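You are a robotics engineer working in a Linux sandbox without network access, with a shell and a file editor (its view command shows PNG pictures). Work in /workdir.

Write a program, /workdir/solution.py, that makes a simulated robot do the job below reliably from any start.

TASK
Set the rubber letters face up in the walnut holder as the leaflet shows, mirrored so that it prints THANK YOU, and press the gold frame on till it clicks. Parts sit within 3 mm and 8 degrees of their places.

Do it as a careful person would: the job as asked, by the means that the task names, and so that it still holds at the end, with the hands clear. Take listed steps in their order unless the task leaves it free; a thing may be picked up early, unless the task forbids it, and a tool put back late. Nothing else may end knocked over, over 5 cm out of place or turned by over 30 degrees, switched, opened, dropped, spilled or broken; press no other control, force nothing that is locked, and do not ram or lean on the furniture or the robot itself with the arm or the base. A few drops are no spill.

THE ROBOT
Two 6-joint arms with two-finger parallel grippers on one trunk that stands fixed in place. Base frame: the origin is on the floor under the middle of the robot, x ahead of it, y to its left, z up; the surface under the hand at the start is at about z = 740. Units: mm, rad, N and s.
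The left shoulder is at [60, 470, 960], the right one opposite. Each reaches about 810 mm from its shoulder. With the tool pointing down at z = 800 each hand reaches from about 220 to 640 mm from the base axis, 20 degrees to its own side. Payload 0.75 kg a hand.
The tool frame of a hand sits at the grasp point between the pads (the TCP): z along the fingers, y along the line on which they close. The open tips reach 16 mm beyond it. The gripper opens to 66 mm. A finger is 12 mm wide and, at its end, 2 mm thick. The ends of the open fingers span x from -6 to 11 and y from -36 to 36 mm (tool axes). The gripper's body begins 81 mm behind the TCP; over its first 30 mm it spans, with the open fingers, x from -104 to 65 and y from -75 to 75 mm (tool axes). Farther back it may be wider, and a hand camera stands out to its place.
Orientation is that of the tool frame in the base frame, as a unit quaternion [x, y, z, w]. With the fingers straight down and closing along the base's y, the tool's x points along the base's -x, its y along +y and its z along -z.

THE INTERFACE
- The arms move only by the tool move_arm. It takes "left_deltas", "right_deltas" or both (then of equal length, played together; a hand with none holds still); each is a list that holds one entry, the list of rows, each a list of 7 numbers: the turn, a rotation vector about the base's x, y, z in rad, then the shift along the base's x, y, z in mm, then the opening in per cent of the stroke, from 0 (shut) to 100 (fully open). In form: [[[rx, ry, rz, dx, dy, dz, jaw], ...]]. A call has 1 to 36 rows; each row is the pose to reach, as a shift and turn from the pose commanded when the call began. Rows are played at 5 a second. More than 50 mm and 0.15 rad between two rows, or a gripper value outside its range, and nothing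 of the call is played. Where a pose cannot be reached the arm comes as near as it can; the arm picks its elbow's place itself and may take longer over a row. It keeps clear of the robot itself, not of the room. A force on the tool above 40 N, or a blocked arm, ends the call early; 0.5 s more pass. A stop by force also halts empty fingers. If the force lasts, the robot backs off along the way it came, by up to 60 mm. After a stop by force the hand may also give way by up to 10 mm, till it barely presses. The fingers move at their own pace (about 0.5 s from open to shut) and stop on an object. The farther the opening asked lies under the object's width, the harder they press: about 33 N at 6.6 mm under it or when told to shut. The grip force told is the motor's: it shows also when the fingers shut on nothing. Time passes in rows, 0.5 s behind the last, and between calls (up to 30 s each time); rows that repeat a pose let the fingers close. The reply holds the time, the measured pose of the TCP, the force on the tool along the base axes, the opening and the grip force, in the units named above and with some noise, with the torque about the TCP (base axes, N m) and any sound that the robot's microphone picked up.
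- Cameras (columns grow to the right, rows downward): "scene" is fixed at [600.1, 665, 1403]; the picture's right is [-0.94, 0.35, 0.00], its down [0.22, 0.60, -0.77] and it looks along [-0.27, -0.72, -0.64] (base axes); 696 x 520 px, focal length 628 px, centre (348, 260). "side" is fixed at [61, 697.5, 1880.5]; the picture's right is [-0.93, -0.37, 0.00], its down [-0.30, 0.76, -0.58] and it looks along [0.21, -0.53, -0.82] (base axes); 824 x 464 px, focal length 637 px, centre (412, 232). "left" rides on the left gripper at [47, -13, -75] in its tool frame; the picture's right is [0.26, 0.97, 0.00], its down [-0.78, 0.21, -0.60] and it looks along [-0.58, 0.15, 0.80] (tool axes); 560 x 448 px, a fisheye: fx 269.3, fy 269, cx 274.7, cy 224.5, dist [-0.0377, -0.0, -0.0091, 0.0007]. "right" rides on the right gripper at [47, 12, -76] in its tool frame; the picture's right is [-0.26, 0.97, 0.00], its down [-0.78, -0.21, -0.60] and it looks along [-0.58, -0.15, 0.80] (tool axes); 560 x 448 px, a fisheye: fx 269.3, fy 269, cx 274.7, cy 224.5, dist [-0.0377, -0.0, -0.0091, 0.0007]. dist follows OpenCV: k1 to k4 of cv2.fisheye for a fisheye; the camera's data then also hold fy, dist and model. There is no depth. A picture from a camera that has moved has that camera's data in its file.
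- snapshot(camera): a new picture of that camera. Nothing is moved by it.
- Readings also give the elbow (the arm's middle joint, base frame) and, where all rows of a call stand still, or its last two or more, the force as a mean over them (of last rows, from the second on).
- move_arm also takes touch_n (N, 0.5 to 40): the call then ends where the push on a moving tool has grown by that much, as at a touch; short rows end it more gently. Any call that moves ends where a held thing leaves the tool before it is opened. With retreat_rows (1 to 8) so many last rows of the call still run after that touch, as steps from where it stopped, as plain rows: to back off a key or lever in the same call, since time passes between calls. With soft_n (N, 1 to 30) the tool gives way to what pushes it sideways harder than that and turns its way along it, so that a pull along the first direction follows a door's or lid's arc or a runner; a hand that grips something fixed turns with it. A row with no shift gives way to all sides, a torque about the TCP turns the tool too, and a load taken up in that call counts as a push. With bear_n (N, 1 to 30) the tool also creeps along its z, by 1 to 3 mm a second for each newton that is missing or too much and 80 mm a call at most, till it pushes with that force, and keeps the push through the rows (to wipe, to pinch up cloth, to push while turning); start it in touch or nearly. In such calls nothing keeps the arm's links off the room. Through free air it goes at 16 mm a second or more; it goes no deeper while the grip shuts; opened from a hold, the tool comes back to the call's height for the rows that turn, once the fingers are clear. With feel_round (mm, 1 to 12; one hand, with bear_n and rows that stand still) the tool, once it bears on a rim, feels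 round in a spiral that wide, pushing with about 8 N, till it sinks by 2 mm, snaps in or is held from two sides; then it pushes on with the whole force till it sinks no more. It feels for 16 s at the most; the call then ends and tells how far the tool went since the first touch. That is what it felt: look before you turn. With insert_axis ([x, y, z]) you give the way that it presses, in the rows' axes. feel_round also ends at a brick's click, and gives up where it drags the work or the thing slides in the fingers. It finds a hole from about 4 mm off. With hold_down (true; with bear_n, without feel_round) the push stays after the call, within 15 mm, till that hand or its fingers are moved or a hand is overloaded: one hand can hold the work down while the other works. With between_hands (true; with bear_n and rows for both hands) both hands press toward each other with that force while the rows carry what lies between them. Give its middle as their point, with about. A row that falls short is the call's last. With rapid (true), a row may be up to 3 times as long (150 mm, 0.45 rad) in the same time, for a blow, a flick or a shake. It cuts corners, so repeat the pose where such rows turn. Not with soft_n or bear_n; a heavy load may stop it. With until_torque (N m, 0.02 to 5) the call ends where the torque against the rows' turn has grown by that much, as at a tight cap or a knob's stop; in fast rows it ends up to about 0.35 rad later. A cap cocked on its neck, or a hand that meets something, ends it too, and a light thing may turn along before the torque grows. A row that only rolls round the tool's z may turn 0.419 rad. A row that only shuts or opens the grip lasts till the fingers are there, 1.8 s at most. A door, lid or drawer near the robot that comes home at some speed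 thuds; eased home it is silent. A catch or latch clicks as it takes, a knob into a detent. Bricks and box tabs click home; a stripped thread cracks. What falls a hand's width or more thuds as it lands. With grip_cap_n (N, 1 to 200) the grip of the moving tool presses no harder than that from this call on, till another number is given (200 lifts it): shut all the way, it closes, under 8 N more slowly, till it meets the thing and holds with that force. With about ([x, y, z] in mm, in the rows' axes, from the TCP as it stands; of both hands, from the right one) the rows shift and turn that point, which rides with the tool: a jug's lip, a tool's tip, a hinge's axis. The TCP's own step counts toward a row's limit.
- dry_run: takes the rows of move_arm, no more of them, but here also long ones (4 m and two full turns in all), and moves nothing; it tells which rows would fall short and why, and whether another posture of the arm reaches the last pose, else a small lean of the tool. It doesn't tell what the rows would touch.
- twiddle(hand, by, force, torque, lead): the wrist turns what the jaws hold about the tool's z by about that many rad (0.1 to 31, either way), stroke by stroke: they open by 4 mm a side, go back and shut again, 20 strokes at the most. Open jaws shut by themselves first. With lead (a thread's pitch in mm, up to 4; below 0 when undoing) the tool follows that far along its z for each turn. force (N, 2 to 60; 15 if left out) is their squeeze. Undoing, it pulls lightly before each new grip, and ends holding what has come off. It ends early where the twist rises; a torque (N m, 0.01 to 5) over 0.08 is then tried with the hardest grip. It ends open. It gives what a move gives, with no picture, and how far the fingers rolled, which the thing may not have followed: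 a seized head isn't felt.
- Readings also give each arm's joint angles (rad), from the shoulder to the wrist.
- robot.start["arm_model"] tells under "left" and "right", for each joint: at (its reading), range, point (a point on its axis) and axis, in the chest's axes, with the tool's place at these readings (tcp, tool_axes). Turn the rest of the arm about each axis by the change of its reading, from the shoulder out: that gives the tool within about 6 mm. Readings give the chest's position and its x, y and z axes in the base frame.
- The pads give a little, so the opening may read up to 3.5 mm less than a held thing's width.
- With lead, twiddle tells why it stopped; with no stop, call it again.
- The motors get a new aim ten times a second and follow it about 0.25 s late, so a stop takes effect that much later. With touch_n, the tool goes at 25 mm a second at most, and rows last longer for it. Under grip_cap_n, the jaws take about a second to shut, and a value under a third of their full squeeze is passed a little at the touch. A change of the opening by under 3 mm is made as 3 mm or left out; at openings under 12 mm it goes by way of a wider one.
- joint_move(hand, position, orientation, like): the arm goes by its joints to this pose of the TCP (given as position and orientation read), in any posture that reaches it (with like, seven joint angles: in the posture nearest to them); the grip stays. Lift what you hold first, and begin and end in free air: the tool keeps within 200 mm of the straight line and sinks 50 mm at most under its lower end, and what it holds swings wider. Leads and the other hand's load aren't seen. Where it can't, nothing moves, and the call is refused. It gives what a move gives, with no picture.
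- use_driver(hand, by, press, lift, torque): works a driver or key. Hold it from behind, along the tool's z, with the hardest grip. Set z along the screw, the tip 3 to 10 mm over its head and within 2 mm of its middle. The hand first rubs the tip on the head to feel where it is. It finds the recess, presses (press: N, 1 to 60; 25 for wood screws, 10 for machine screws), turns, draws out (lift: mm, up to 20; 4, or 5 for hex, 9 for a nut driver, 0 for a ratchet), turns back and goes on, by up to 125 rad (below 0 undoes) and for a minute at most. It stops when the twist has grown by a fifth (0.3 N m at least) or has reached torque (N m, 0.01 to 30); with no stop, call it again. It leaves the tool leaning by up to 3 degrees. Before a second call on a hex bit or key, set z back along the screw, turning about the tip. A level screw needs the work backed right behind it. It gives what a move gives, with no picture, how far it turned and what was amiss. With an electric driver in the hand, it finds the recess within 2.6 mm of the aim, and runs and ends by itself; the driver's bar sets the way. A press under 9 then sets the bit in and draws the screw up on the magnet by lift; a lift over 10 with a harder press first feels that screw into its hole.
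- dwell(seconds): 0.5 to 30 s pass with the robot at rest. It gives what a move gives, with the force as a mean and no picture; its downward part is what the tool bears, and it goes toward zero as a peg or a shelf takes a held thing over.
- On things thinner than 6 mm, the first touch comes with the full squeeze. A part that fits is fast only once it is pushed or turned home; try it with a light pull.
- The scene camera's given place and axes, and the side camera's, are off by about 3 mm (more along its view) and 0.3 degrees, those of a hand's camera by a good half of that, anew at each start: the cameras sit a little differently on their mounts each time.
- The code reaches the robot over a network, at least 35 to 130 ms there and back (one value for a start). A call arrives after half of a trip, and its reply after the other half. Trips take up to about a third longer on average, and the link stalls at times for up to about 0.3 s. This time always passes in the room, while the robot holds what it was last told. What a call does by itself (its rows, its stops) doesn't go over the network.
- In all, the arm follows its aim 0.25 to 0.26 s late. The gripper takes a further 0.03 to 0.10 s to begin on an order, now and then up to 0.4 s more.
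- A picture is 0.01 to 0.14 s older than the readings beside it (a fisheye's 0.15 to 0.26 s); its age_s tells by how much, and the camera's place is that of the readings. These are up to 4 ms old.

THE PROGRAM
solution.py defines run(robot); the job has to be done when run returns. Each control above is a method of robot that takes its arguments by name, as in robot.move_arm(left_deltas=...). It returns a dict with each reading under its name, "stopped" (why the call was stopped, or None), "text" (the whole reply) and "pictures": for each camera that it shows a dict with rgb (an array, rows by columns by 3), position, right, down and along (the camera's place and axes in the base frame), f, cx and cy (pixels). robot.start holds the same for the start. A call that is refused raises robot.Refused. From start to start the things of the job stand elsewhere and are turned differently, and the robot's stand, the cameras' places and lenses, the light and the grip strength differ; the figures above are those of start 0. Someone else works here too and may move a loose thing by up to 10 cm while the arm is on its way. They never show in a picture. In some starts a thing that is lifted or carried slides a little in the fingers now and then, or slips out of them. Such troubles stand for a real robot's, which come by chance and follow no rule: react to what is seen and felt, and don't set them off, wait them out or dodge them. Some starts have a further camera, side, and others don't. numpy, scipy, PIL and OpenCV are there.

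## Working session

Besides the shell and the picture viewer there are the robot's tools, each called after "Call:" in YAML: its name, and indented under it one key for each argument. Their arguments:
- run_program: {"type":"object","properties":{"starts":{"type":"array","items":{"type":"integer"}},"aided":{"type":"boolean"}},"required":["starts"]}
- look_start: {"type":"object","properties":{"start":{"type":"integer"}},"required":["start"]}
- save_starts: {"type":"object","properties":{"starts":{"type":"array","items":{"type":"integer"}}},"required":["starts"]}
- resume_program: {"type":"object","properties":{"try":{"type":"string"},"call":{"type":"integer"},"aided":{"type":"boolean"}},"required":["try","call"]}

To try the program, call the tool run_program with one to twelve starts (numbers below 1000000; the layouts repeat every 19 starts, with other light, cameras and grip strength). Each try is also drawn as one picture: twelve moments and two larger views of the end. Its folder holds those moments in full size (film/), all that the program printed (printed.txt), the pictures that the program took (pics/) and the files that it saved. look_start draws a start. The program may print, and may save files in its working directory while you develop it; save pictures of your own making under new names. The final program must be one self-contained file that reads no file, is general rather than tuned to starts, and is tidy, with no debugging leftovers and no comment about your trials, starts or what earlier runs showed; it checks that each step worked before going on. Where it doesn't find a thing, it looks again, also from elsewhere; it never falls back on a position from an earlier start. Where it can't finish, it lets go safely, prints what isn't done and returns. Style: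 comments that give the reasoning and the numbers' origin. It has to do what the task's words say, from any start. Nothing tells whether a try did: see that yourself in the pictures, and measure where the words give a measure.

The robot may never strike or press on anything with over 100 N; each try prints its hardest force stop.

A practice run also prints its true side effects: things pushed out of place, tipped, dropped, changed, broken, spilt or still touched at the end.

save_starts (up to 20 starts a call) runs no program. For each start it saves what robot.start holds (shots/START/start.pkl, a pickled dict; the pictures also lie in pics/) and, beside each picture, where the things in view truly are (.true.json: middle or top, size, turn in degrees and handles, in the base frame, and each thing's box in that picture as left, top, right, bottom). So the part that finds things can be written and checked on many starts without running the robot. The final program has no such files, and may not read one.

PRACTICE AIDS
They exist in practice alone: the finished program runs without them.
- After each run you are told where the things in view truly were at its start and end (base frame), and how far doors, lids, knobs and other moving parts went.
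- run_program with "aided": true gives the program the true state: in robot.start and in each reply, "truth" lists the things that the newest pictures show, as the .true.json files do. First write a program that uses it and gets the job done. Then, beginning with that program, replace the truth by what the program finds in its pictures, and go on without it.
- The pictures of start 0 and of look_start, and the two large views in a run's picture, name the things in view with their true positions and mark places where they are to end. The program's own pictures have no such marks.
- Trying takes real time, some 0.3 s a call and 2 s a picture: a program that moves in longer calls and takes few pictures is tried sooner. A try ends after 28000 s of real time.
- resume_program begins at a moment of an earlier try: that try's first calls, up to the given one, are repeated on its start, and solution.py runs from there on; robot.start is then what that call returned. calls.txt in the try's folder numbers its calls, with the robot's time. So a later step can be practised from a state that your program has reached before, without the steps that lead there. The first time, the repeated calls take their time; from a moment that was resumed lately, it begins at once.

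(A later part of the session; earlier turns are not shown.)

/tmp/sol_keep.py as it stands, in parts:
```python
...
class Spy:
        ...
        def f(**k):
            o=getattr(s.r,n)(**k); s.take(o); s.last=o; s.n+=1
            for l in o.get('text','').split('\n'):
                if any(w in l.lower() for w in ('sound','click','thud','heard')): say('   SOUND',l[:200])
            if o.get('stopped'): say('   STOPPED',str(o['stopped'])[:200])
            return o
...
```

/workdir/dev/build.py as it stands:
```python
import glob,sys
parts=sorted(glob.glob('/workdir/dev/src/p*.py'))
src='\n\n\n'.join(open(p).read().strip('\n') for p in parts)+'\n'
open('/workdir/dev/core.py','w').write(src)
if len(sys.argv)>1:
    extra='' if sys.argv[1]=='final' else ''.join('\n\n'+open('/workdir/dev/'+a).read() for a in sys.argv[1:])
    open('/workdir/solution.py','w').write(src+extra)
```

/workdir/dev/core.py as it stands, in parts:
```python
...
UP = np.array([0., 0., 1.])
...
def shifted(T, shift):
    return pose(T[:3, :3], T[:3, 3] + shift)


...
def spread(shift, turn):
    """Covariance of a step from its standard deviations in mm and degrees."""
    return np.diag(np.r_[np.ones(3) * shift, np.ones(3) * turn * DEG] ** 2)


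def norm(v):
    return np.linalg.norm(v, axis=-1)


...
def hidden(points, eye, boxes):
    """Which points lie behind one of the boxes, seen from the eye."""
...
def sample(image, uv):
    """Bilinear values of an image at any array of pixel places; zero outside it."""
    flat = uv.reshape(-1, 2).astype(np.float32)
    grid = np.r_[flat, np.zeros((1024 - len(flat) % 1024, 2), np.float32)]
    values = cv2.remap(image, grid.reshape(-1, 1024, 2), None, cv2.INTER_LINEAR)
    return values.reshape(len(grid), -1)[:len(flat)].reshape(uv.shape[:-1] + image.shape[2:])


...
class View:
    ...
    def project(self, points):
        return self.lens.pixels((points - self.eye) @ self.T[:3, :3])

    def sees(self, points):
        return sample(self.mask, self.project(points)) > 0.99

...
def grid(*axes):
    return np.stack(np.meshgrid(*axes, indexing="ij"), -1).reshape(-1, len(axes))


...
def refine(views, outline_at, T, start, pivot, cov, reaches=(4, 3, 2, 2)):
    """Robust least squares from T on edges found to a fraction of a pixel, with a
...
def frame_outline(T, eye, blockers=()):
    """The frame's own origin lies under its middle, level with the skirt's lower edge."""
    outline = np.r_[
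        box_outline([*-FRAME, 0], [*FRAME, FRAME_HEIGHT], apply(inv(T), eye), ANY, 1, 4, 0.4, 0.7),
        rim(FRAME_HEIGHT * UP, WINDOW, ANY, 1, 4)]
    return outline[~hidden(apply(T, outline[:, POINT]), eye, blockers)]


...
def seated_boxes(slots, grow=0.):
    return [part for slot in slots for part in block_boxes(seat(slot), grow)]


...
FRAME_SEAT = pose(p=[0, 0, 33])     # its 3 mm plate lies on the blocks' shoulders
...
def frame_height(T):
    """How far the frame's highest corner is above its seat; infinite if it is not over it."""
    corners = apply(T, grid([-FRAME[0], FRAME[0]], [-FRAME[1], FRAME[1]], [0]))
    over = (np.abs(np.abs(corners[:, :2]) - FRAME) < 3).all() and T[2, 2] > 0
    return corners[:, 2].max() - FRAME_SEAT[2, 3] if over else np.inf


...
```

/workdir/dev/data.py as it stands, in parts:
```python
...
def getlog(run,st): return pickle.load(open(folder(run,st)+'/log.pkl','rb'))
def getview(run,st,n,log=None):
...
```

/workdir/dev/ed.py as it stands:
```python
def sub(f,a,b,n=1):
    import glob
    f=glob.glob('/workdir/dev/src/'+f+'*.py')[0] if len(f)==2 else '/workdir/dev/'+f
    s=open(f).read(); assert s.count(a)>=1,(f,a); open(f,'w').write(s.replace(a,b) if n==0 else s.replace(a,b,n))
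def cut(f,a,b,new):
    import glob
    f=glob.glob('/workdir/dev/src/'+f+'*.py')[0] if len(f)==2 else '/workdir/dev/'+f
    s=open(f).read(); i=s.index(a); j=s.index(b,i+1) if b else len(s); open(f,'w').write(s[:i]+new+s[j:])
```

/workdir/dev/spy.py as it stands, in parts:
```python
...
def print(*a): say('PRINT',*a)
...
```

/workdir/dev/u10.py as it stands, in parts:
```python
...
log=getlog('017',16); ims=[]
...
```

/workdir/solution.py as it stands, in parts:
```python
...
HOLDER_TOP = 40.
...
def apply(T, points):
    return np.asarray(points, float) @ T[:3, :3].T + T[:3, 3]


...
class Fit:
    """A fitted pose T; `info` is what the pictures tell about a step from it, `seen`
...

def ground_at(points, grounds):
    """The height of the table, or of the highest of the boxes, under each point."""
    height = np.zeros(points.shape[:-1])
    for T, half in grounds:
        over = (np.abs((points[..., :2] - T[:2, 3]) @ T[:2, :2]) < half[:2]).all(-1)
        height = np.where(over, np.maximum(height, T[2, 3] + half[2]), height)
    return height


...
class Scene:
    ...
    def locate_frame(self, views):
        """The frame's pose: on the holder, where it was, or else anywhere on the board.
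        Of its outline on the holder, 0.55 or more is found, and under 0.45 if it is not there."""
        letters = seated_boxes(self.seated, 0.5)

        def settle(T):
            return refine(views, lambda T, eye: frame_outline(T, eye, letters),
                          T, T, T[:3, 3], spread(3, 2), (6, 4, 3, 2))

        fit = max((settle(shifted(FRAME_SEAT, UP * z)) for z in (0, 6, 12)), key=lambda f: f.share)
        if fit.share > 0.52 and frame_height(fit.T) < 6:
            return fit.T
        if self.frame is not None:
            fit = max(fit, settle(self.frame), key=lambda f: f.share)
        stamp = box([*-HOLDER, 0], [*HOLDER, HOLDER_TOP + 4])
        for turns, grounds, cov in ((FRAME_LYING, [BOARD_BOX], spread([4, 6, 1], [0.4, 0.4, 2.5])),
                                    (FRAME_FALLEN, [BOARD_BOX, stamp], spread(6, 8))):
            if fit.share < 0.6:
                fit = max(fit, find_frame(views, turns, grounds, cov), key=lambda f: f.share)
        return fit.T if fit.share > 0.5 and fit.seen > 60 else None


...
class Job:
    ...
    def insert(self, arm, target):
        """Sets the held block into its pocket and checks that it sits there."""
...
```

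Call:
run_program:
  starts: [260,261,262,263,264,265,266,267,268,269,270,271]

```text
start 260: the program ran to its end; ended at 615 s after 335 calls; force stops 0; side effects: none; picture: runs/034_start260/film.png
truly, at the start (base frame, mm): letter t block middle [267.0, 127.0, 752.0], turned -93.0 degrees; letter h block middle [351.0, -144.0, 764.0], turned -54.0 degrees; letter a block middle [533.0, -234.0, 764.0], turned -153.0 degrees; letter n block middle [512.0, 173.0, 764.0], turned -52.0 degrees; letter k block middle [445.0, -248.0, 764.0], turned -3.0 degrees; maple leaf block middle [441.0, 186.0, 764.0], turned 122.0 degrees; letter y block middle [338.0, 68.0, 764.0], turned -155.0 degrees; letter o block middle [422.0, -159.0, 764.0], turned 45.0 degrees; letter u block middle [439.0, 249.0, 764.0], turned 116.0 degrees; gold retaining frame middle [505.0, -15.0, 757.0], turned -90.0 degrees; walnut stamp holder middle [420.0, -15.0, 765.0], turned -90.0 degrees; letter stamp board middle [420.0, -15.0, 749.0], turned -90.0 degrees; leaflet middle [671.0, 26.0, 873.0], turned -93.0 degrees; leaf-stamped t-shirt middle [448.0, -456.0, 770.0], its own corners (two of the hem, then the upper outer ends) [[467.0, -408.0, 742.0], [462.0, -473.0, 741.0], [465.0, -540.0, 741.0], [409.0, -394.0, 741.0]], the middle of its top edge [437.0, -509.0, 767.0], 21% lying open
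truly, at the end (base frame, mm): letter t block middle [420.0, -106.0, 782.0], turned -90.0 degrees; letter h block middle [420.0, -83.0, 782.0], turned -90.0 degrees; letter a block middle [420.0, -60.0, 782.0], turned -90.0 degrees; letter n block middle [420.0, -38.0, 782.0], turned -90.0 degrees; letter k block middle [420.0, -15.0, 782.0], turned -90.0 degrees; maple leaf block middle [420.0, 9.0, 782.0], turned -90.0 degrees; letter y block middle [420.0, 32.0, 782.0], turned -90.0 degrees; letter o block middle [420.0, 54.0, 782.0], turned -89.0 degrees; letter u block middle [420.0, 77.0, 782.0], turned -90.0 degrees; gold retaining frame middle [420.0, -14.0, 780.0], turned -90.0 degrees; leaf-stamped t-shirt middle [448.0, -456.0, 770.0], its own corners (two of the hem, then the upper outer ends) [[467.0, -408.0, 742.0], [462.0, -473.0, 741.0], [465.0, -540.0, 741.0], [409.0, -394.0, 741.0]], the middle of its top edge [437.0, -509.0, 767.0], 21% lying open
Looking again: a block is not where it was.
The stamp is set and closed.

start 261: the program ran to its end; ended at 728 s after 337 calls; force stops 0; side effects: none; picture: runs/034_start261/film.png
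truly, at the start (base frame, mm): letter t block middle [556.0, 263.0, 749.0], turned 27.0 degrees; letter h block middle [368.0, -203.0, 764.0], turned 88.0 degrees; letter a block middle [515.0, -179.0, 764.0], turned 70.0 degrees; letter n block middle [552.0, 308.0, 754.0], turned -156.0 degrees; letter k block middle [302.0, -259.0, 749.0], turned -125.0 degrees; maple leaf block middle [316.0, 301.0, 764.0], turned -141.0 degrees; letter y block middle [357.0, 157.0, 764.0], turned 10.0 degrees; letter o block middle [413.0, -202.0, 764.0], turned 66.0 degrees; letter u block middle [304.0, 157.0, 764.0], turned 7.0 degrees; gold retaining frame middle [505.0, 35.0, 757.0], turned -90.0 degrees; walnut stamp holder middle [420.0, 35.0, 765.0], turned -90.0 degrees; letter stamp board middle [420.0, 35.0, 749.0], turned -90.0 degrees; leaflet middle [697.0, 34.0, 873.0], turned -89.0 degrees; leaf-stamped t-shirt middle [448.0, -406.0, 770.0], its own corners (two of the hem, then the upper outer ends) [[467.0, -358.0, 742.0], [462.0, -423.0, 741.0], [465.0, -490.0, 741.0], [409.0, -344.0, 741.0]], the middle of its top edge [437.0, -459.0, 767.0], 21% lying open
truly, at the end (base frame, mm): letter t block middle [420.0, -57.0, 782.0], turned -90.0 degrees; letter h block middle [420.0, -34.0, 782.0], turned -90.0 degrees; letter a block middle [420.0, -11.0, 782.0], turned -90.0 degrees; letter n block middle [420.0, 11.0, 782.0], turned 90.0 degrees; letter k block middle [420.0, 34.0, 782.0], turned -90.0 degrees; maple leaf block middle [420.0, 58.0, 782.0], turned -90.0 degrees; letter y block middle [420.0, 81.0, 782.0], turned -90.0 degrees; letter o block middle [420.0, 103.0, 782.0], turned -90.0 degrees; letter u block middle [420.0, 127.0, 782.0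], turned -90.0 degrees; gold retaining frame middle [420.0, 34.0, 780.0], turned -90.0 degrees; leaf-stamped t-shirt middle [448.0, -406.0, 770.0], its own corners (two of the hem, then the upper outer ends) [[467.0, -358.0, 742.0], [462.0, -423.0, 741.0], [465.0, -490.0, 741.0], [409.0, -344.0, 741.0]], the middle of its top edge [437.0, -459.0, 767.0], 21% lying open; folded yellow t-shirt middle [410.0, -711.0, 750.0], turned -91.0 degrees; walnut stamp holder middle [420.0, 34.0, 765.0], turned -90.0 degrees; letter stamp board middle [420.0, 35.0, 749.0], turned -90.0 degrees
truly, parts that move: door lever turns from 0 (shut) to 40 (open) degrees: -0 at the start, -0 to -0 on the way, -0 at the end
The stamp is set and closed.

start 262: the program ran to its end; ended at 589 s after 316 calls; force stops 0; side effects: none; picture: runs/034_start262/film.png
truly, at the start (base frame, mm): letter t block middle [392.0, 234.0, 764.0], turned 169.0 degrees; letter h block middle [360.0, -94.0, 764.0], turned -74.0 degrees; letter a block middle [509.0, -228.0, 764.0], turned 96.0 degrees; letter n block middle [312.0, 132.0, 764.0], turned -161.0 degrees; letter k block middle [518.0, -110.0, 764.0], turned 82.0 degrees; maple leaf block middle [316.0, -34.0, 764.0], turned -164.0 degrees; letter y block middle [363.0, 182.0, 764.0], turned -44.0 degrees; letter o block middle [401.0, -133.0, 764.0], turned -128.0 degrees; letter u block middle [313.0, 172.0, 764.0], turned -76.0 degrees; gold retaining frame middle [505.0, 35.0, 757.0], turned -90.0 degrees; walnut stamp holder middle [420.0, 35.0, 765.0], turned -90.0 degrees; letter stamp board middle [420.0, 35.0, 749.0], turned -90.0 degrees; leaflet middle [701.0, -49.0, 873.0], turned -93.0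 degrees; leaf-stamped t-shirt middle [448.0, -406.0, 770.0], its own corners (two of the hem, then the upper outer ends) [[467.0, -358.0, 742.0], [462.0, -423.0, 741.0], [465.0, -490.0, 741.0], [409.0, -344.0, 741.0]], the middle of its top edge [437.0, -459.0, 767.0], 21% lying open
truly, at the end (base frame, mm): letter t block middle [420.0, -57.0, 782.0], turned -90.0 degrees; letter h block middle [420.0, -35.0, 782.0], turned -90.0 degrees; letter a block middle [420.0, -12.0, 782.0], turned -90.0 degrees; letter n block middle [420.0, 11.0, 782.0], turned 90.0 degrees; letter k block middle [420.0, 34.0, 782.0], turned -90.0 degrees; maple leaf block middle [420.0, 58.0, 782.0], turned -90.0 degrees; letter y block middle [420.0, 81.0, 782.0], turned -90.0 degrees; letter o block middle [421.0, 103.0, 782.0], turned 90.0 degrees; letter u block middle [420.0, 126.0, 782.0], turned -90.0 degrees; gold retaining frame middle [420.0, 34.0, 780.0], turned -90.0 degrees; leaf-stamped t-shirt middle [448.0, -406.0, 770.0], its own corners (two of the hem, then the upper outer ends) [[467.0, -358.0, 742.0], [462.0, -423.0, 741.0], [465.0, -490.0, 741.0], [409.0, -344.0, 741.0]], the middle of its top edge [437.0, -459.0, 767.0], 21% lying open; folded yellow t-shirt middle [410.0, -711.0, 750.0], turned -91.0 degrees; walnut stamp holder middle [420.0, 34.0, 765.0], turned -90.0 degrees; letter stamp board middle [420.0, 35.0, 749.0], turned -90.0 degrees
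Looking again: the left arm was stopped (stopped in row 28 (left hand): the held thing left the tool; the commanded pose is now the measured one).
The stamp is set and closed.

start 263: the program ran to its end; ended at 674 s after 331 calls; force stops 0; side effects: none; picture: runs/034_start263/film.png
truly, at the start (base frame, mm): letter t block middle [439.0, 287.0, 749.0], turned 87.0 degrees; letter h block middle [552.0, -314.0, 749.0], turned 128.0 degrees; letter a block middle [324.0, -137.0, 749.0], turned 113.0 degrees; letter n block middle [366.0, 116.0, 764.0], turned 57.0 degrees; letter k block middle [579.0, -155.0, 764.0], turned -129.0 degrees; maple leaf block middle [512.0, 193.0, 764.0], turned 54.0 degrees; letter y block middle [410.0, -24.0, 764.0], turned 89.0 degrees; letter o block middle [389.0, -173.0, 764.0], turned -165.0 degrees; letter u block middle [353.0, 73.0, 764.0], turned -4.0 degrees; gold retaining frame middle [560.0, 14.0, 757.0], turned 84.0 degrees; walnut stamp holder middle [470.0, -15.0, 765.0], turned -90.0 degrees; letter stamp board middle [470.0, -15.0, 749.0], turned -90.0 degrees; leaflet middle [717.0, 60.0, 873.0], turned -92.0 degrees; leaf-stamped t-shirt middle [498.0, -456.0, 770.0], its own corners (two of the hem, then the upper outer ends) [[517.0, -408.0, 742.0], [512.0, -473.0, 741.0], [515.0, -540.0, 741.0], [459.0, -394.0, 741.0]], the middle of its top edge [487.0, -509.0, 767.0], 21% lying open
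truly, at the end (base frame, mm): letter t block middle [469.0, -108.0, 782.0], turned -90.0 degrees; letter h block middle [469.0, -84.0, 782.0], turned -90.0 degrees; letter a block middle [469.0, -62.0, 782.0], turned -90.0 degrees; letter n block middle [470.0, -38.0, 782.0], turned 90.0 degrees; letter k block middle [470.0, -15.0, 782.0], turned -90.0 degrees; maple leaf block middle [469.0, 8.0, 782.0], turned -90.0 degrees; letter y block middle [470.0, 31.0, 782.0], turned -90.0 degrees; letter o block middle [470.0, 54.0, 782.0], turned 90.0 degrees; letter u block middle [470.0, 76.0, 782.0], turned -90.0 degrees; gold retaining frame middle [470.0, -15.0, 780.0], turned 90.0 degrees; leaf-stamped t-shirt middle [498.0, -456.0, 770.0], its own corners (two of the hem, then the upper outer ends) [[517.0, -408.0, 742.0], [512.0, -473.0, 741.0], [515.0, -540.0, 741.0], [459.0, -394.0, 741.0]], the middle of its top edge [487.0, -509.0, 767.0], 21% lying open
The stamp is set and closed.

start 264: the program ran to its end; ended at 634 s after 321 calls; force stops 0; side effects: none; picture: runs/034_start264/film.png
truly, at the start (base frame, mm): letter t block middle [352.0, 248.0, 764.0], turned 31.0 degrees; letter h block middle [517.0, -158.0, 764.0], turned -105.0 degrees; letter a block middle [553.0, -298.0, 759.0], turned 32.0 degrees; letter n block middle [326.0, 82.0, 749.0], turned -174.0 degrees; letter k block middle [579.0, -250.0, 764.0], turned -99.0 degrees; maple leaf block middle [588.0, 222.0, 764.0], turned 141.0 degrees; letter y block middle [387.0, 170.0, 764.0], turned 110.0 degrees; letter o block middle [371.0, -151.0, 764.0], turned -39.0 degrees; letter u block middle [539.0, 193.0, 764.0], turned 85.0 degrees; gold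 retaining frame middle [555.0, -15.0, 757.0], turned -90.0 degrees; walnut stamp holder middle [470.0, -15.0, 765.0], turned -90.0 degrees; letter stamp board middle [470.0, -15.0, 749.0], turned -90.0 degrees
truly, at the end (base frame, mm): letter t block middle [470.0, -107.0, 782.0], turned -90.0 degrees; letter h block middle [470.0, -84.0, 782.0], turned -90.0 degrees; letter a block middle [470.0, -61.0, 782.0], turned -90.0 degrees; letter n block middle [470.0, -38.0, 782.0], turned 90.0 degrees; letter k block middle [470.0, -15.0, 782.0], turned -90.0 degrees; maple leaf block middle [470.0, 8.0, 782.0], turned -90.0 degrees; letter y block middle [470.0, 31.0, 782.0], turned -90.0 degrees; letter o block middle [469.0, 54.0, 782.0], turned 91.0 degrees; letter u block middle [469.0, 77.0, 782.0], turned -90.0 degrees; gold retaining frame middle [470.0, -15.0, 780.0], turned -90.0 degrees; leaf-stamped t-shirt middle [498.0, -456.0, 770.0], its own corners (two of the hem, then the upper outer ends) [[517.0, -408.0, 742.0], [512.0, -473.0, 741.0], [515.0, -540.0, 741.0], [459.0, -394.0, 741.0]], the middle of its top edge [487.0, -509.0, 767.0], 21% lying open
The stamp is set and closed.

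start 265: the program ran to its end; ended at 648 s after 330 calls; force stops 0; side effects: none; picture: runs/034_start265/film.png
truly, at the start (base frame, mm): letter t block middle [372.0, 80.0, 764.0], turned 81.0 degrees; letter h block middle [356.0, -233.0, 764.0], turned 155.0 degrees; letter a block middle [316.0, -316.0, 749.0], turned 146.0 degrees; letter n block middle [469.0, 90.0, 764.0], turned -174.0 degrees; letter k block middle [575.0, -339.0, 764.0], turned 42.0 degrees; maple leaf block middle [581.0, 106.0, 764.0], turned 3.0 degrees; letter y block middle [448.0, 38.0, 764.0], turned 85.0 degrees; letter o block middle [454.0, -317.0, 764.0], turned 146.0 degrees; letter u block middle [384.0, 132.0, 764.0], turned -141.0 degrees; gold retaining frame middle [555.0, -115.0, 757.0], turned -90.0 degrees; walnut stamp holder middle [470.0, -115.0, 765.0], turned -90.0 degrees; letter stamp board middle [470.0, -115.0, 749.0], turned -90.0 degrees; leaf-stamped t-shirt middle [498.0, -556.0, 770.0], its own corners (two of the hem, then the upper outer ends) [[517.0, -508.0, 742.0], [512.0, -573.0, 741.0], [515.0, -640.0, 741.0], [459.0, -494.0, 741.0]], the middle of its top edge [487.0, -609.0, 767.0], 21% lying open; leaflet middle [735.0, -171.0, 873.0], turned -82.0 degrees
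truly, at the end (base frame, mm): letter t block middle [470.0, -207.0, 782.0], turned -90.0 degrees; letter h block middle [470.0, -185.0, 782.0], turned -90.0 degrees; letter a block middle [470.0, -162.0, 782.0], turned -90.0 degrees; letter n block middle [470.0, -139.0, 782.0], turned -90.0 degrees; letter k block middle [470.0, -116.0, 782.0], turned -90.0 degrees; maple leaf block middle [470.0, -92.0, 782.0], turned -90.0 degrees; letter y block middle [470.0, -69.0, 782.0], turned -90.0 degrees; letter o block middle [470.0, -46.0, 782.0], turned -90.0 degrees; letter u block middle [470.0, -23.0, 782.0], turned -90.0 degrees; gold retaining frame middle [470.0, -115.0, 780.0], turned -90.0 degrees; leaf-stamped t-shirt middle [498.0, -556.0, 770.0], its own corners (two of the hem, then the upper outer ends) [[517.0, -508.0, 742.0], [512.0, -573.0, 741.0], [515.0, -640.0, 741.0], [459.0, -494.0, 741.0]], the middle of its top edge [487.0, -609.0, 767.0], 21% lying open; walnut stamp holder middle [470.0, -115.0, 765.0], turned -90.0 degrees; letter stamp board middle [470.0, -115.0, 749.0], turned -90.0 degrees
The stamp is set and closed.

start 266: the program ran to its end; ended at 767 s after 366 calls; force stops 0; side effects: none; picture: runs/034_start266/film.png
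truly, at the start (base frame, mm): letter t block middle [561.0, 209.0, 749.0], turned -174.0 degrees; letter h block middle [457.0, -151.0, 764.0], turned -112.0 degrees; letter a block middle [268.0, -237.0, 749.0], turned -151.0 degrees; letter n block middle [303.0, 148.0, 764.0], turned -114.0 degrees; letter k block middle [380.0, -219.0, 764.0], turned -53.0 degrees; maple leaf block middle [308.0, 304.0, 764.0], turned 88.0 degrees; letter y block middle [361.0, 82.0, 764.0], turned -126.0 degrees; letter o block middle [380.0, -179.0, 764.0], turned 87.0 degrees; letter u block middle [492.0, 214.0, 764.0], turned 97.0 degrees; gold retaining frame middle [505.0, 35.0, 757.0], turned -90.0 degrees; walnut stamp holder middle [420.0, 35.0, 765.0], turned -90.0 degrees; letter stamp board middle [420.0, 35.0, 749.0], turned -90.0 degrees; leaf-stamped t-shirt middle [448.0, -406.0, 770.0], its own corners (two of the hem, then the upper outer ends) [[467.0, -358.0, 742.0], [462.0, -423.0, 741.0], [465.0, -490.0, 741.0], [409.0, -344.0, 741.0]], the middle of its top edge [437.0, -459.0, 767.0], 21% lying open
truly, at the end (base frame, mm): letter t block middle [421.0, -58.0, 782.0], turned -90.0 degrees; letter h block middle [421.0, -35.0, 782.0], turned -90.0 degrees; letter a block middle [421.0, -12.0, 782.0], turned -90.0 degrees; letter n block middle [421.0, 11.0, 782.0], turned 90.0 degrees; letter k block middle [421.0, 34.0, 782.0], turned -90.0 degrees; maple leaf block middle [421.0, 58.0, 782.0], turned -90.0 degrees; letter y block middle [421.0, 80.0, 782.0], turned -90.0 degrees; letter o block middle [421.0, 103.0, 782.0], turned 90.0 degrees; letter u block middle [421.0, 127.0, 782.0], turned -90.0 degrees; gold retaining frame middle [420.0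, 34.0, 780.0], turned -90.0 degrees; leaf-stamped t-shirt middle [448.0, -406.0, 770.0], its own corners (two of the hem, then the upper outer ends) [[467.0, -358.0, 742.0], [462.0, -423.0, 741.0], [465.0, -490.0, 741.0], [409.0, -344.0, 741.0]], the middle of its top edge [437.0, -459.0, 767.0], 21% lying open; folded yellow t-shirt middle [410.0, -711.0, 750.0], turned -91.0 degrees; walnut stamp holder middle [420.0, 34.0, 765.0], turned -90.0 degrees; letter stamp board middle [420.0, 35.0, 749.0], turned -90.0 degrees
truly, parts that move: door lever turns from 0 (shut) to 40 (open) degrees: -0 at the start, -0 to -0 on the way, -0 at the end
Looking again: a block is not where it was.
The stamp is set and closed.

start 267: the program ran to its end; ended at 717 s after 354 calls; force stops 0; side effects: none; picture: runs/034_start267/film.png
truly, at the start (base frame, mm): letter t block middle [270.0, 161.0, 749.0], turned 48.0 degrees; letter h block middle [526.0, -220.0, 764.0], turned 146.0 degrees; letter a block middle [362.0, -334.0, 764.0], turned -99.0 degrees; letter n block middle [371.0, -76.0, 764.0], turned 154.0 degrees; letter k block middle [515.0, -321.0, 764.0], turned 84.0 degrees; maple leaf block middle [301.0, -19.0, 764.0], turned 56.0 degrees; letter y block middle [397.0, 100.0, 764.0], turned 75.0 degrees; letter o block middle [373.0, -232.0, 764.0], turned -117.0 degrees; letter u block middle [566.0, 162.0, 749.0], turned 63.0 degrees; gold retaining frame middle [505.0, -65.0, 757.0], turned -90.0 degrees; walnut stamp holder middle [420.0, -65.0, 765.0], turned -90.0 degrees; letter stamp board middle [420.0, -65.0, 749.0], turned -90.0 degrees; leaflet middle [688.0, -103.0, 873.0], turned -91.0 degrees; leaf-stamped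 t-shirt middle [448.0, -506.0, 770.0], its own corners (two of the hem, then the upper outer ends) [[467.0, -458.0, 742.0], [462.0, -523.0, 741.0], [465.0, -590.0, 741.0], [409.0, -444.0, 741.0]], the middle of its top edge [437.0, -559.0, 767.0], 21% lying open
truly, at the end (base frame, mm): letter t block middle [419.0, -156.0, 782.0], turned -90.0 degrees; letter h block middle [419.0, -133.0, 782.0], turned -90.0 degrees; letter a block middle [420.0, -110.0, 782.0], turned -90.0 degrees; letter n block middle [419.0, -87.0, 782.0], turned -90.0 degrees; letter k block middle [419.0, -64.0, 782.0], turned -90.0 degrees; maple leaf block middle [419.0, -41.0, 782.0], turned -90.0 degrees; letter y block middle [419.0, -19.0, 782.0], turned -90.0 degrees; letter o block middle [419.0, 5.0, 782.0], turned 90.0 degrees; letter u block middle [419.0, 28.0, 782.0], turned -90.0 degrees; gold retaining frame middle [420.0, -64.0, 780.0], turned -90.0 degrees; leaf-stamped t-shirt middle [448.0, -506.0, 770.0], its own corners (two of the hem, then the upper outer ends) [[467.0, -458.0, 742.0], [462.0, -523.0, 741.0], [465.0, -590.0, 741.0], [409.0, -444.0, 741.0]], the middle of its top edge [437.0, -559.0, 767.0], 21% lying open; walnut stamp holder middle [420.0, -64.0, 765.0], turned -90.0 degrees; letter stamp board middle [420.0, -65.0, 749.0], turned -90.0 degrees
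Looking again: a block is not where it was.
The stamp is set and closed.

start 268: the program ran to its end; ended at 703 s after 363 calls; force stops 0; side effects: none; picture: runs/034_start268/film.png
truly, at the start (base frame, mm): letter t block middle [287.0, 121.0, 759.0], turned 120.0 degrees; letter h block middle [467.0, -343.0, 764.0], turned -115.0 degrees; letter a block middle [427.0, -363.0, 764.0], turned 26.0 degrees; letter n block middle [478.0, 25.0, 764.0], turned 91.0 degrees; letter k block middle [452.0, -285.0, 764.0], turned -154.0 degrees; maple leaf block middle [328.0, -206.0, 764.0], turned 50.0 degrees; letter y block middle [401.0, 64.0, 764.0], turned 75.0 degrees; letter o block middle [278.0, -277.0, 749.0], turned 110.0 degrees; letter u block middle [357.0, 112.0, 764.0], turned 70.0 degrees; gold retaining frame middle [505.0, -115.0, 757.0], turned -90.0 degrees; walnut stamp holder middle [420.0, -115.0, 765.0], turned -90.0 degrees; letter stamp board middle [420.0, -115.0, 749.0], turned -90.0 degrees; leaf-stamped t-shirt middle [448.0, -556.0, 770.0], its own corners (two of the hem, then the upper outer ends) [[467.0, -508.0, 742.0], [462.0, -573.0, 741.0], [465.0, -640.0, 741.0], [409.0, -494.0, 741.0]], the middle of its top edge [437.0, -609.0, 767.0], 21% lying open; leaflet middle [669.0, -90.0, 873.0], turned -93.0 degrees
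truly, at the end (base frame, mm): letter t block middle [420.0, -207.0, 782.0], turned -90.0 degrees; letter h block middle [420.0, -184.0, 782.0], turned -90.0 degrees; letter a block middle [419.0, -161.0, 782.0], turned -90.0 degrees; letter n block middle [420.0, -139.0, 782.0], turned -90.0 degrees; letter k block middle [419.0, -116.0, 782.0], turned -90.0 degrees; maple leaf block middle [419.0, -93.0, 782.0], turned -90.0 degrees; letter y block middle [419.0, -70.0, 782.0], turned -90.0 degrees; letter o block middle [419.0, -47.0, 782.0], turned 90.0 degrees; letter u block middle [419.0, -23.0, 782.0], turned -90.0 degrees; gold retaining frame middle [420.0, -115.0, 780.0], turned -90.0 degrees; leaf-stamped t-shirt middle [448.0, -556.0, 770.0], its own corners (two of the hem, then the upper outer ends) [[467.0, -508.0, 742.0], [462.0, -573.0, 741.0], [465.0, -640.0, 741.0], [409.0, -494.0, 741.0]], the middle of its top edge [437.0, -609.0, 767.0], 21% lying open; walnut stamp holder middle [420.0, -115.0, 765.0], turned -90.0 degrees; letter stamp board middle [420.0, -115.0, 749.0], turned -90.0 degrees
Looking again: a block is not where it was.
The stamp is set and closed.

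start 269: the program ran to its end; ended at 775 s after 380 calls; force stops 0; side effects: none; picture: runs/034_start269/film.png
truly, at the start (base frame, mm): letter t block middle [520.0, 286.0, 764.0], turned 140.0 degrees; letter h block middle [480.0, -273.0, 752.0], turned 166.0 degrees; letter a block middle [318.0, -119.0, 764.0], turned 55.0 degrees; letter n block middle [301.0, -1.0, 764.0], turned -123.0 degrees; letter k block middle [432.0, -145.0, 764.0], turned -9.0 degrees; maple leaf block middle [278.0, 238.0, 749.0], turned -30.0 degrees; letter y block middle [337.0, 158.0, 764.0], turned -94.0 degrees; letter o block middle [414.0, -214.0, 764.0], turned 136.0 degrees; letter u block middle [345.0, 230.0, 764.0], turned 122.0 degrees; gold retaining frame middle [505.0, 35.0, 757.0], turned -90.0 degrees; walnut stamp holder middle [420.0, 35.0, 765.0], turned -90.0 degrees; letter stamp board middle [420.0, 35.0, 749.0], turned -90.0 degrees; leaflet middle [684.0, -1.0, 873.0], turned -93.0 degrees; leaf-stamped t-shirt middle [448.0, -406.0, 770.0], its own corners (two of the hem, then the upper outer ends) [[467.0, -358.0, 742.0], [462.0, -423.0, 741.0], [465.0, -490.0, 741.0], [409.0, -344.0, 741.0]], the middle of its top edge [437.0, -459.0, 767.0], 21% lying open
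truly, at the end (base frame, mm): letter t block middle [420.0, -57.0, 782.0], turned -90.0 degrees; letter h block middle [420.0, -34.0, 782.0], turned -90.0 degrees; letter a block middle [420.0, -11.0, 782.0], turned -90.0 degrees; letter n block middle [421.0, 11.0, 782.0], turned 90.0 degrees; letter k block middle [420.0, 34.0, 782.0], turned -90.0 degrees; maple leaf block middle [420.0, 57.0, 782.0], turned -90.0 degrees; letter y block middle [420.0, 80.0, 782.0], turned -90.0 degrees; letter o block middle [420.0, 103.0, 782.0], turned -90.0 degrees; letter u block middle [420.0, 126.0, 782.0], turned -90.0 degrees; gold retaining frame middle [420.0, 34.0, 780.0], turned -90.0 degrees; leaf-stamped t-shirt middle [448.0, -406.0, 770.0], its own corners (two of the hem, then the upper outer ends) [[467.0, -358.0, 742.0], [462.0, -423.0, 741.0], [465.0, -490.0, 741.0], [409.0, -344.0, 741.0]], the middle of its top edge [437.0, -459.0, 767.0], 21% lying open; folded yellow t-shirt middle [410.0, -711.0, 750.0], turned -91.0 degrees; walnut stamp holder middle [420.0, 34.0, 765.0], turned -90.0 degrees; letter stamp board middle [420.0, 35.0, 749.0], turned -90.0 degrees
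Looking again: the frame does not click.
The stamp is set and closed.

start 270: the program ran to its end; ended at 529 s after 291 calls; force stops 0; side effects: none; picture: runs/034_start270/film.png
truly, at the start (base frame, mm): letter t block middle [307.0, 117.0, 764.0], turned 6.0 degrees; letter h block middle [302.0, -304.0, 764.0], turned -46.0 degrees; letter a block middle [427.0, -232.0, 764.0], turned -34.0 degrees; letter n block middle [309.0, 232.0, 749.0], turned -50.0 degrees; letter k block middle [398.0, -319.0, 764.0], turned 110.0 degrees; maple leaf block middle [490.0, 94.0, 764.0], turned -30.0 degrees; letter y block middle [400.0, 98.0, 764.0], turned -103.0 degrees; letter o block middle [327.0, -199.0, 764.0], turned -54.0 degrees; letter u block middle [401.0, 202.0, 764.0], turned 152.0 degrees; gold retaining frame middle [505.0, -65.0, 757.0], turned -90.0 degrees; walnut stamp holder middle [420.0, -65.0, 765.0], turned -90.0 degrees; letter stamp board middle [420.0, -65.0, 749.0], turned -90.0 degrees; leaflet middle [662.0, -134.0, 873.0], turned -92.0 degrees
truly, at the end (base frame, mm): letter t block middle [419.0, -156.0, 782.0], turned -90.0 degrees; letter h block middle [419.0, -133.0, 782.0], turned -90.0 degrees; letter a block middle [419.0, -110.0, 782.0], turned -90.0 degrees; letter n block middle [419.0, -87.0, 782.0], turned 90.0 degrees; letter k block middle [419.0, -64.0, 782.0], turned -90.0 degrees; maple leaf block middle [419.0, -41.0, 782.0], turned -90.0 degrees; letter y block middle [419.0, -18.0, 782.0], turned -90.0 degrees; letter o block middle [419.0, 5.0, 782.0], turned -90.0 degrees; letter u block middle [419.0, 28.0, 782.0], turned -90.0 degrees; gold retaining frame middle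 [420.0, -64.0, 780.0], turned -90.0 degrees; leaf-stamped t-shirt middle [448.0, -506.0, 770.0], its own corners (two of the hem, then the upper outer ends) [[467.0, -458.0, 742.0], [462.0, -523.0, 741.0], [465.0, -590.0, 741.0], [409.0, -444.0, 741.0]], the middle of its top edge [437.0, -559.0, 767.0], 21% lying open; walnut stamp holder middle [420.0, -64.0, 765.0], turned -90.0 degrees; letter stamp board middle [420.0, -65.0, 749.0], turned -90.0 degrees
The stamp is set and closed.

start 271: the program ran to its end; ended at 577 s after 327 calls; force stops 0; side effects: none; picture: runs/034_start271/film.png
truly, at the start (base frame, mm): letter t block middle [536.0, 131.0, 764.0], turned 33.0 degrees; letter h block middle [413.0, -329.0, 764.0], turned -169.0 degrees; letter a block middle [358.0, -370.0, 764.0], turned -43.0 degrees; letter n block middle [479.0, 9.0, 764.0], turned 139.0 degrees; letter k block middle [472.0, -380.0, 764.0], turned 82.0 degrees; maple leaf block middle [440.0, 79.0, 764.0], turned 52.0 degrees; letter y block middle [430.0, 34.0, 764.0], turned -88.0 degrees; letter o block middle [303.0, -253.0, 764.0], turned -16.0 degrees; letter u block middle [261.0, 153.0, 752.0], turned -65.0 degrees; gold retaining frame middle [508.0, -149.0, 757.0], turned 96.0 degrees; walnut stamp holder middle [420.0, -115.0, 765.0], turned -90.0 degrees; letter stamp board middle [420.0, -115.0, 749.0], turned -90.0 degrees; leaflet middle [684.0, -123.0, 873.0], turned -87.0 degrees
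truly, at the end (base frame, mm): letter t block middle [420.0, -206.0, 782.0], turned -90.0 degrees; letter h block middle [420.0, -183.0, 782.0], turned -90.0 degrees; letter a block middle [420.0, -161.0, 782.0], turned -90.0 degrees; letter n block middle [420.0, -138.0, 782.0], turned 90.0 degrees; letter k block middle [420.0, -115.0, 782.0], turned -90.0 degrees; maple leaf block middle [420.0, -92.0, 782.0], turned -90.0 degrees; letter y block middle [420.0, -69.0, 782.0], turned -90.0 degrees; letter o block middle [420.0, -46.0, 782.0], turned -90.0 degrees; letter u block middle [420.0, -22.0, 782.0], turned -90.0 degrees; gold retaining frame middle [420.0, -114.0, 780.0], turned 90.0 degrees; leaf-stamped t-shirt middle [448.0, -556.0, 770.0], its own corners (two of the hem, then the upper outer ends) [[467.0, -508.0, 742.0], [462.0, -573.0, 741.0], [465.0, -640.0, 741.0], [409.0, -494.0, 741.0]], the middle of its top edge [437.0, -609.0, 767.0], 21% lying open; walnut stamp holder middle [420.0, -114.0, 765.0], turned -90.0 degrees; letter stamp board middle [420.0, -115.0, 749.0], turned -90.0 degrees
The stamp is set and closed.
```

```bash
cd /workdir/dev; cat > /tmp/q.py <<'E'
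import glob,cv2,numpy as np
ims=[]
def files(st): return sorted(glob.glob(f'/workdir/runs/034_start{st}/pics/*.png'),key=lambda f:int(f.split('/')[-1].split('_')[0]))
def add(st,ks):
    F=files(st)
    for k in ks:
        im=cv2.resize(cv2.imread(F[k])[0:330,60:500],(200,150),interpolation=cv2.INTER_AREA); cv2.putText(im,f'{st}:{k}',(2,12),0,0.45,(0,0,255),1); ims.append(im)
def surveys(st):
    F=files(st); n=np.array([int(f.split('/')[-1].split('_')[0]) for f in F]); h=[f.split('_')[-1][0] for f in F]
    return [k for k in range(18,len(F)-10) if len(set(h[k:k+5]))==1 and len(set(h[k+5:k+10]))==1 and h[k]!=h[k+5] and np.diff(n[k:k+10]).max()<=5]
for st in range(260,272): add(st,[-1])
for st in (260,266,267,268):
    s=surveys(st); print(st,s); add(st,[s[0]-1] if s else [19])
for st in (262,269):
    s=surveys(st); print(st,s,len(files(st))); k=s[-1] if st==269 else s[0]; add(st,range(k-4,k+4))
add(269,range(-8,0))
cv2.imwrite('/tmp/t.png',np.vstack([np.hstack(ims[k:k+8]) for k in range(0,len(ims),8)]))
E
python3 /tmp/q.py
```

```text
260 [37]
266 [41]
267 [45]
268 [24]
262 [40] 86
269 [84] 101
```

View /tmp/t.png

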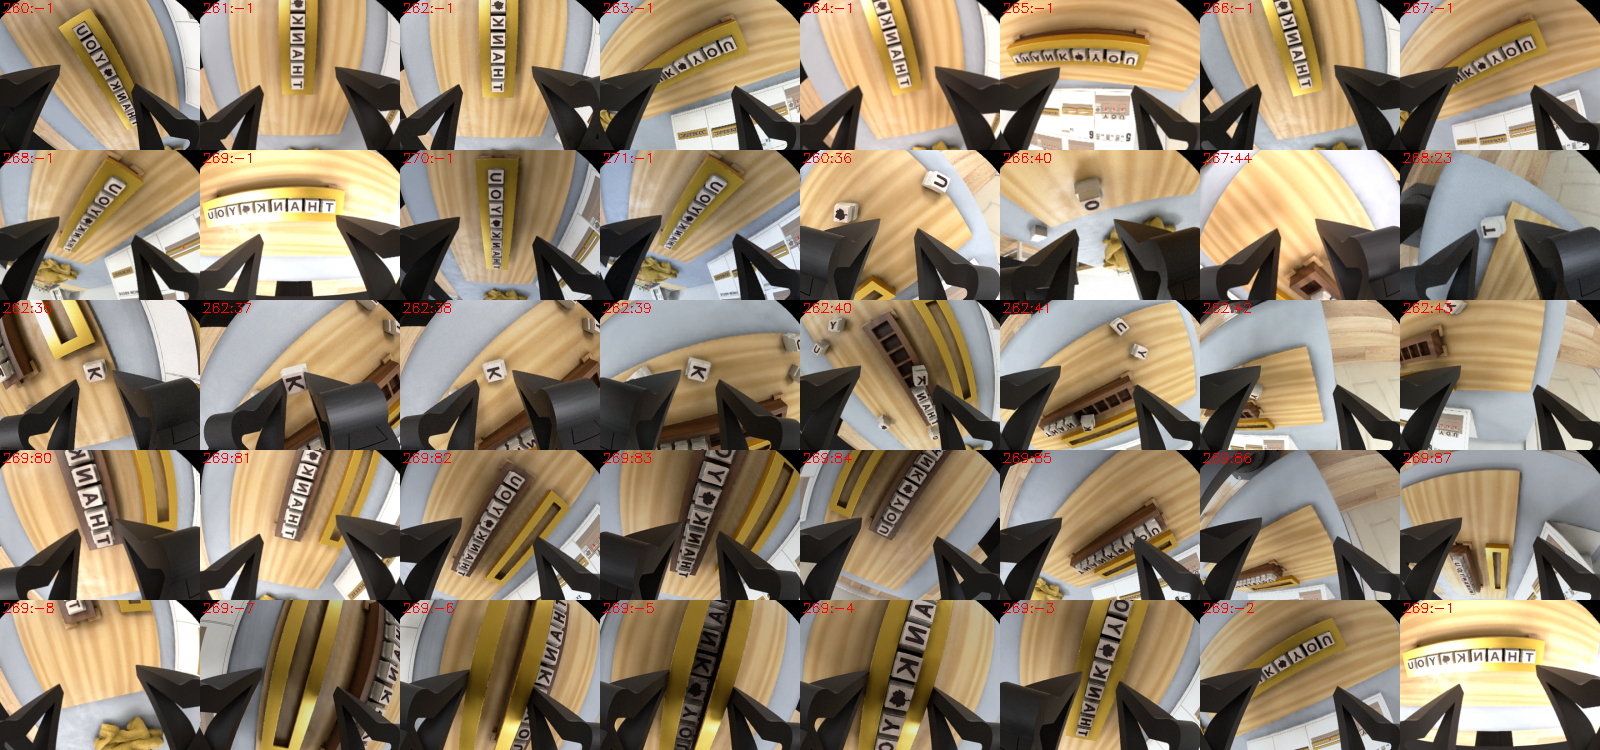

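```bash
cd /workdir/dev; cat onholder.py | head -40
```

```text
import sys,os; os.environ['OMP_NUM_THREADS']=os.environ['OPENBLAS_NUM_THREADS']='1'
from data import *
import re,time,multiprocessing
cv2.setNumThreads(1)
C=[]
for run in ('026','028'):
    for m in re.finditer(r'lying \[(\d+), (\d+), (\d+)\] \[(.*?)\]',open(f'/workdir/runs/{run}_start204/out.txt').read()):
        p=np.array(m[4].split(),float)
        if abs(p[0])<10 and -65<p[1]<-35: C.append((run,[int(m[k]) for k in (1,2,3)],p))
C=[c for c in C if c[0]=='028']+[c for c in C if c[0]=='026'][::5]
def one(c):
    run,ns,p=c; log=getlog(run,204); V=[getview(run,204,n,log) for n in ns]; sc=V[0].scene; sc.blocks=[]; t=time.time()
    if run=='028': sc.seated=set(range(9))-{2}
    tr=V[0].truth['letter a block']; h=V[0].truth['walnut stamp holder']['centre']
    b=sc.examine(V,p)
    return f"{run} {ns} true {np.array(tr['centre'])-[*h[:2],740]} {tr['tilt']} {tr['yaw']} | "+(f"{b.letter} {b.middle.round()} z{b.T[:3,2].round(2)} {judge(V,b.T,sc.blockers(b)):.2f}" if b else 'none')+' %.0fs'%(time.time()-t)
with multiprocessing.Pool(2) as P: print('\n'.join(P.map(one,C,1)))
V=[getview('028',204,n) for n in (86,88,90,154,156,158,221,223)]
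sheet([crop(v,np.array([0,-44,48.]),40,240)[0] for v in V],4)
```

```bash
cd /workdir/dev && cat > frameon.py <<'E'
"""Frame-on test: outline share and colour of the rails, with the frame truly on and off."""
import sys,os; os.environ['OMP_NUM_THREADS']=os.environ['OPENBLAS_NUM_THREADS']='1'
from data import *
import multiprocessing
cv2.setNumThreads(1)
def stats(V,seated):
    letters=seated_boxes(seated,.5)
    f=max((refine(V,lambda T,eye:frame_outline(T,eye,letters),T,T,T[:3,3],spread(3,2),(6,4,3,2)) for T in (shifted(FRAME_SEAT,UP*z) for z in (0,6,12))),key=lambda f:f.share)
    P=grid([-18,18],np.arange(-100,101,10.),[44])
    C=np.concatenate([sample(v.log,v.project(P[v.sees(P)&~hidden(P,v.eye,letters)])) for v in V])
    if len(C)<5: return None
    g=C@[-1,2,-1]
    return f.share,frame_height(f.T),np.median(g),np.percentile(g,75)
def one(d):
    run,st=d.split('/')[-2].split('_start'); log=getlog(run,st); out=[]
    L=[e for e in log if e[0]=='look']
    for a,b in zip(L,L[1:]):
        if not all(e[8] is None and e[5]>60 and len(e[10])>=8 and norm(e[3][:2,3])<170 for e in (a,b)) or b[1]-a[1]>7: continue
        V=[getview(run,st,e[1],log) for e in (a,b)]; t=V[1].truth
        fr=np.array(t['gold retaining frame']['centre'])-t['walnut stamp holder']['centre']
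        s=stats(V,V[0].scene.seated)
        if s and (norm(fr[:2])<4 or norm(fr[:2])>50): out.append((norm(fr[:2])<4,*s,int(run),int(st),a[1]))
    return out
if __name__=='__main__':
    D=[d for d in sorted(glob.glob('/workdir/runs/*/log.pkl')) if int(d.split('/')[-2][:3]) in (23,24,26,30,31)]
    with multiprocessing.Pool(2) as p: A=np.array([x for r in p.map(one,D,1) for x in r])
    for on in (1,0):
        B=A[A[:,0]==on]; print('on' if on else 'off',len(B))
        for k,name in ((1,'share'),(3,'gold median'),(4,'gold 75%')): print('  ',name,np.sort(B[:,k])[:4],np.median(B[:,k]).round(2),np.sort(B[:,k])[-4:])
E
python3 frameon.py
```

```text
on 23
   share [0.54 0.56 0.57 0.6 ] 0.65 [0.71 0.72 0.72 0.74]
   gold median [0.54 0.6  0.61 0.62] 0.67 [0.7  0.71 0.72 0.73]
   gold 75% [0.63 0.63 0.66 0.67] 0.7 [0.78 0.78 0.78 0.79]
off 118
   share [0.24 0.25 0.26 0.26] 0.37 [0.48 0.52 0.55 0.57]
   gold median [-0.11 -0.11 -0.11 -0.1 ] -0.06 [-0.01 -0.01  0.01  0.02]
   gold 75% [-0.1  -0.09 -0.09 -0.09] -0.04 [0.02 0.03 0.04 0.05]
```

```bash
cd /workdir/dev && cat > /tmp/e.py <<'E'
import sys; sys.path.insert(0,'/workdir/dev')
from ed import *
sub('p8','''        """The frame's pose: on the holder, where it was, or else anywhere on the board.
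        Of its outline on the holder, 0.55 or more is found, and under 0.45 if it is not there."""
''','''        """The frame's pose: on the holder, where it was, or else anywhere on the board.
        On the holder, 0.55 or more of its outline is found; the bare holder can fit as well."""
''')
sub('p8','''        fit = max((settle(shifted(FRAME_SEAT, UP * z)) for z in (0, 6, 12)), key=lambda f: f.share)
        if fit.share > 0.52 and frame_height(fit.T) < 6:
''','''        fit = Fit(FRAME_SEAT, np.zeros((6, 6)), 0., 0.)
        if gold_on_holder(views, letters):
            fit = max((settle(shifted(FRAME_SEAT, UP * z)) for z in (0, 6, 12)),
                      key=lambda f: f.share)
        if fit.share > 0.5 and frame_height(fit.T) < 6:
''')
sub('p5','''def ground_at(points, grounds):''','''def gold_on_holder(views, blockers):
    """Whether gold covers the holder's long edges. Twice green over red and blue is 0.65
    in gold and about 0 in walnut; glare bleaches gold, so a quarter of it has to do."""
    points = grid([-18, 18], np.arange(-100, 101, 10.), [HOLDER_TOP + 4])
    gold = seen = 0
    for view in views:
        shown = points[view.sees(points) & ~hidden(points, view.eye, blockers)]
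        if len(shown):
            gold += (sample(view.log, view.project(shown)) @ [-1, 2, -1] > 0.3).sum()
            seen += len(shown)
    return gold > seen / 4


def ground_at(points, grounds):''')
E
python3 /tmp/e.py && python3 build.py final && cat > frameon2.py <<'E'
import sys,os; os.environ['OMP_NUM_THREADS']=os.environ['OPENBLAS_NUM_THREADS']='1'
from data import *
import multiprocessing
cv2.setNumThreads(1)
def one(d):
    run,st=d.split('/')[-2].split('_start'); log=getlog(run,st); out=[]
    L=[e for e in log if e[0]=='look']
    for a,b in zip(L,L[1:]):
        if not all(e[8] is None and e[5]>60 and len(e[10])>=9 and norm(e[3][:2,3])<170 for e in (a,b)) or b[1]-a[1]>7: continue
        V=[getview(run,st,e[1],log) for e in (a,b)]; t=V[1].truth
        fr=np.array(t['gold retaining frame']['centre'])-[*t['walnut stamp holder']['centre'][:2],740]
        T=V[0].scene.locate_frame(V)
        out.append((run,st,a[1],fr,None if T is None else apply(T,[0,0,7]).round()))
    return out
if __name__=='__main__':
    D=[d for d in sorted(glob.glob('/workdir/runs/*/log.pkl')) if int(d.split('/')[-2][:3]) in (23,24,26,30,31)]
    with multiprocessing.Pool(2) as p: R=[x for r in p.map(one,D,1) for x in r]
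    bad=[r for r in R if r[4] is None or norm(r[3]-r[4])>4]
    print(len(R),'on',sum(norm(r[3][:2])<4 for r in R),'bad',len(bad)); [print(r) for r in bad[:12]]
E
time python3 frameon2.py; awk 'length>100' ../solution.py | wc -l
```

```text
87 on 23 bad 2
('024', '12', 292, array([76., -5., 17.]), array([64., -4., 17.]))
('031', '226', 296, array([76., 60., 17.]), array([57., 60., 16.]))
0
real	0m42.053s
user	1m18.855s
sys	0m0.268s
```

```bash
cd /workdir; awk '$1>=284 && $1<=306' runs/031_start226/out.txt | cut -c1-140; echo; awk '$1>=284 && $1<=300' runs/024_start12/out.txt | cut -c1-140
```

```text
286   feed 11.1 feigned 0.0 ok calls 6 at [-0.  -0.6  0.9] F [3.1 3.4 4.2]
294 holder [] (array([56.5, 59.9, 10.4]), inf)
305 holder [] (array([76.4, 59.6, 10.1]), inf)
305 dragged [76. 60. 17.] 0 [750.0, 764.0]
305 laid [76.4 59.6 10.1] inf

289 scene 7s views 10 seated [0, 1, 2, 3, 4, 5, 6, 7, 8] frame [63.8 -4.5 10.3] leaflet [143.9 -75. ] doubt [] | 
300 holder [] (array([76.9, -3.7, 10.3]), inf)
300 dragged [76. -5. 17.] 0 [750.0, 764.0]
300 laid [76.9 -3.7 10.3] inf
```

```bash
cd /workdir && cp solution.py dev/solution_035.py && python3 -c "import solution"; diff solution.py dev/solution_034.py | grep -c '^[<>]'
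```

```text
22
```

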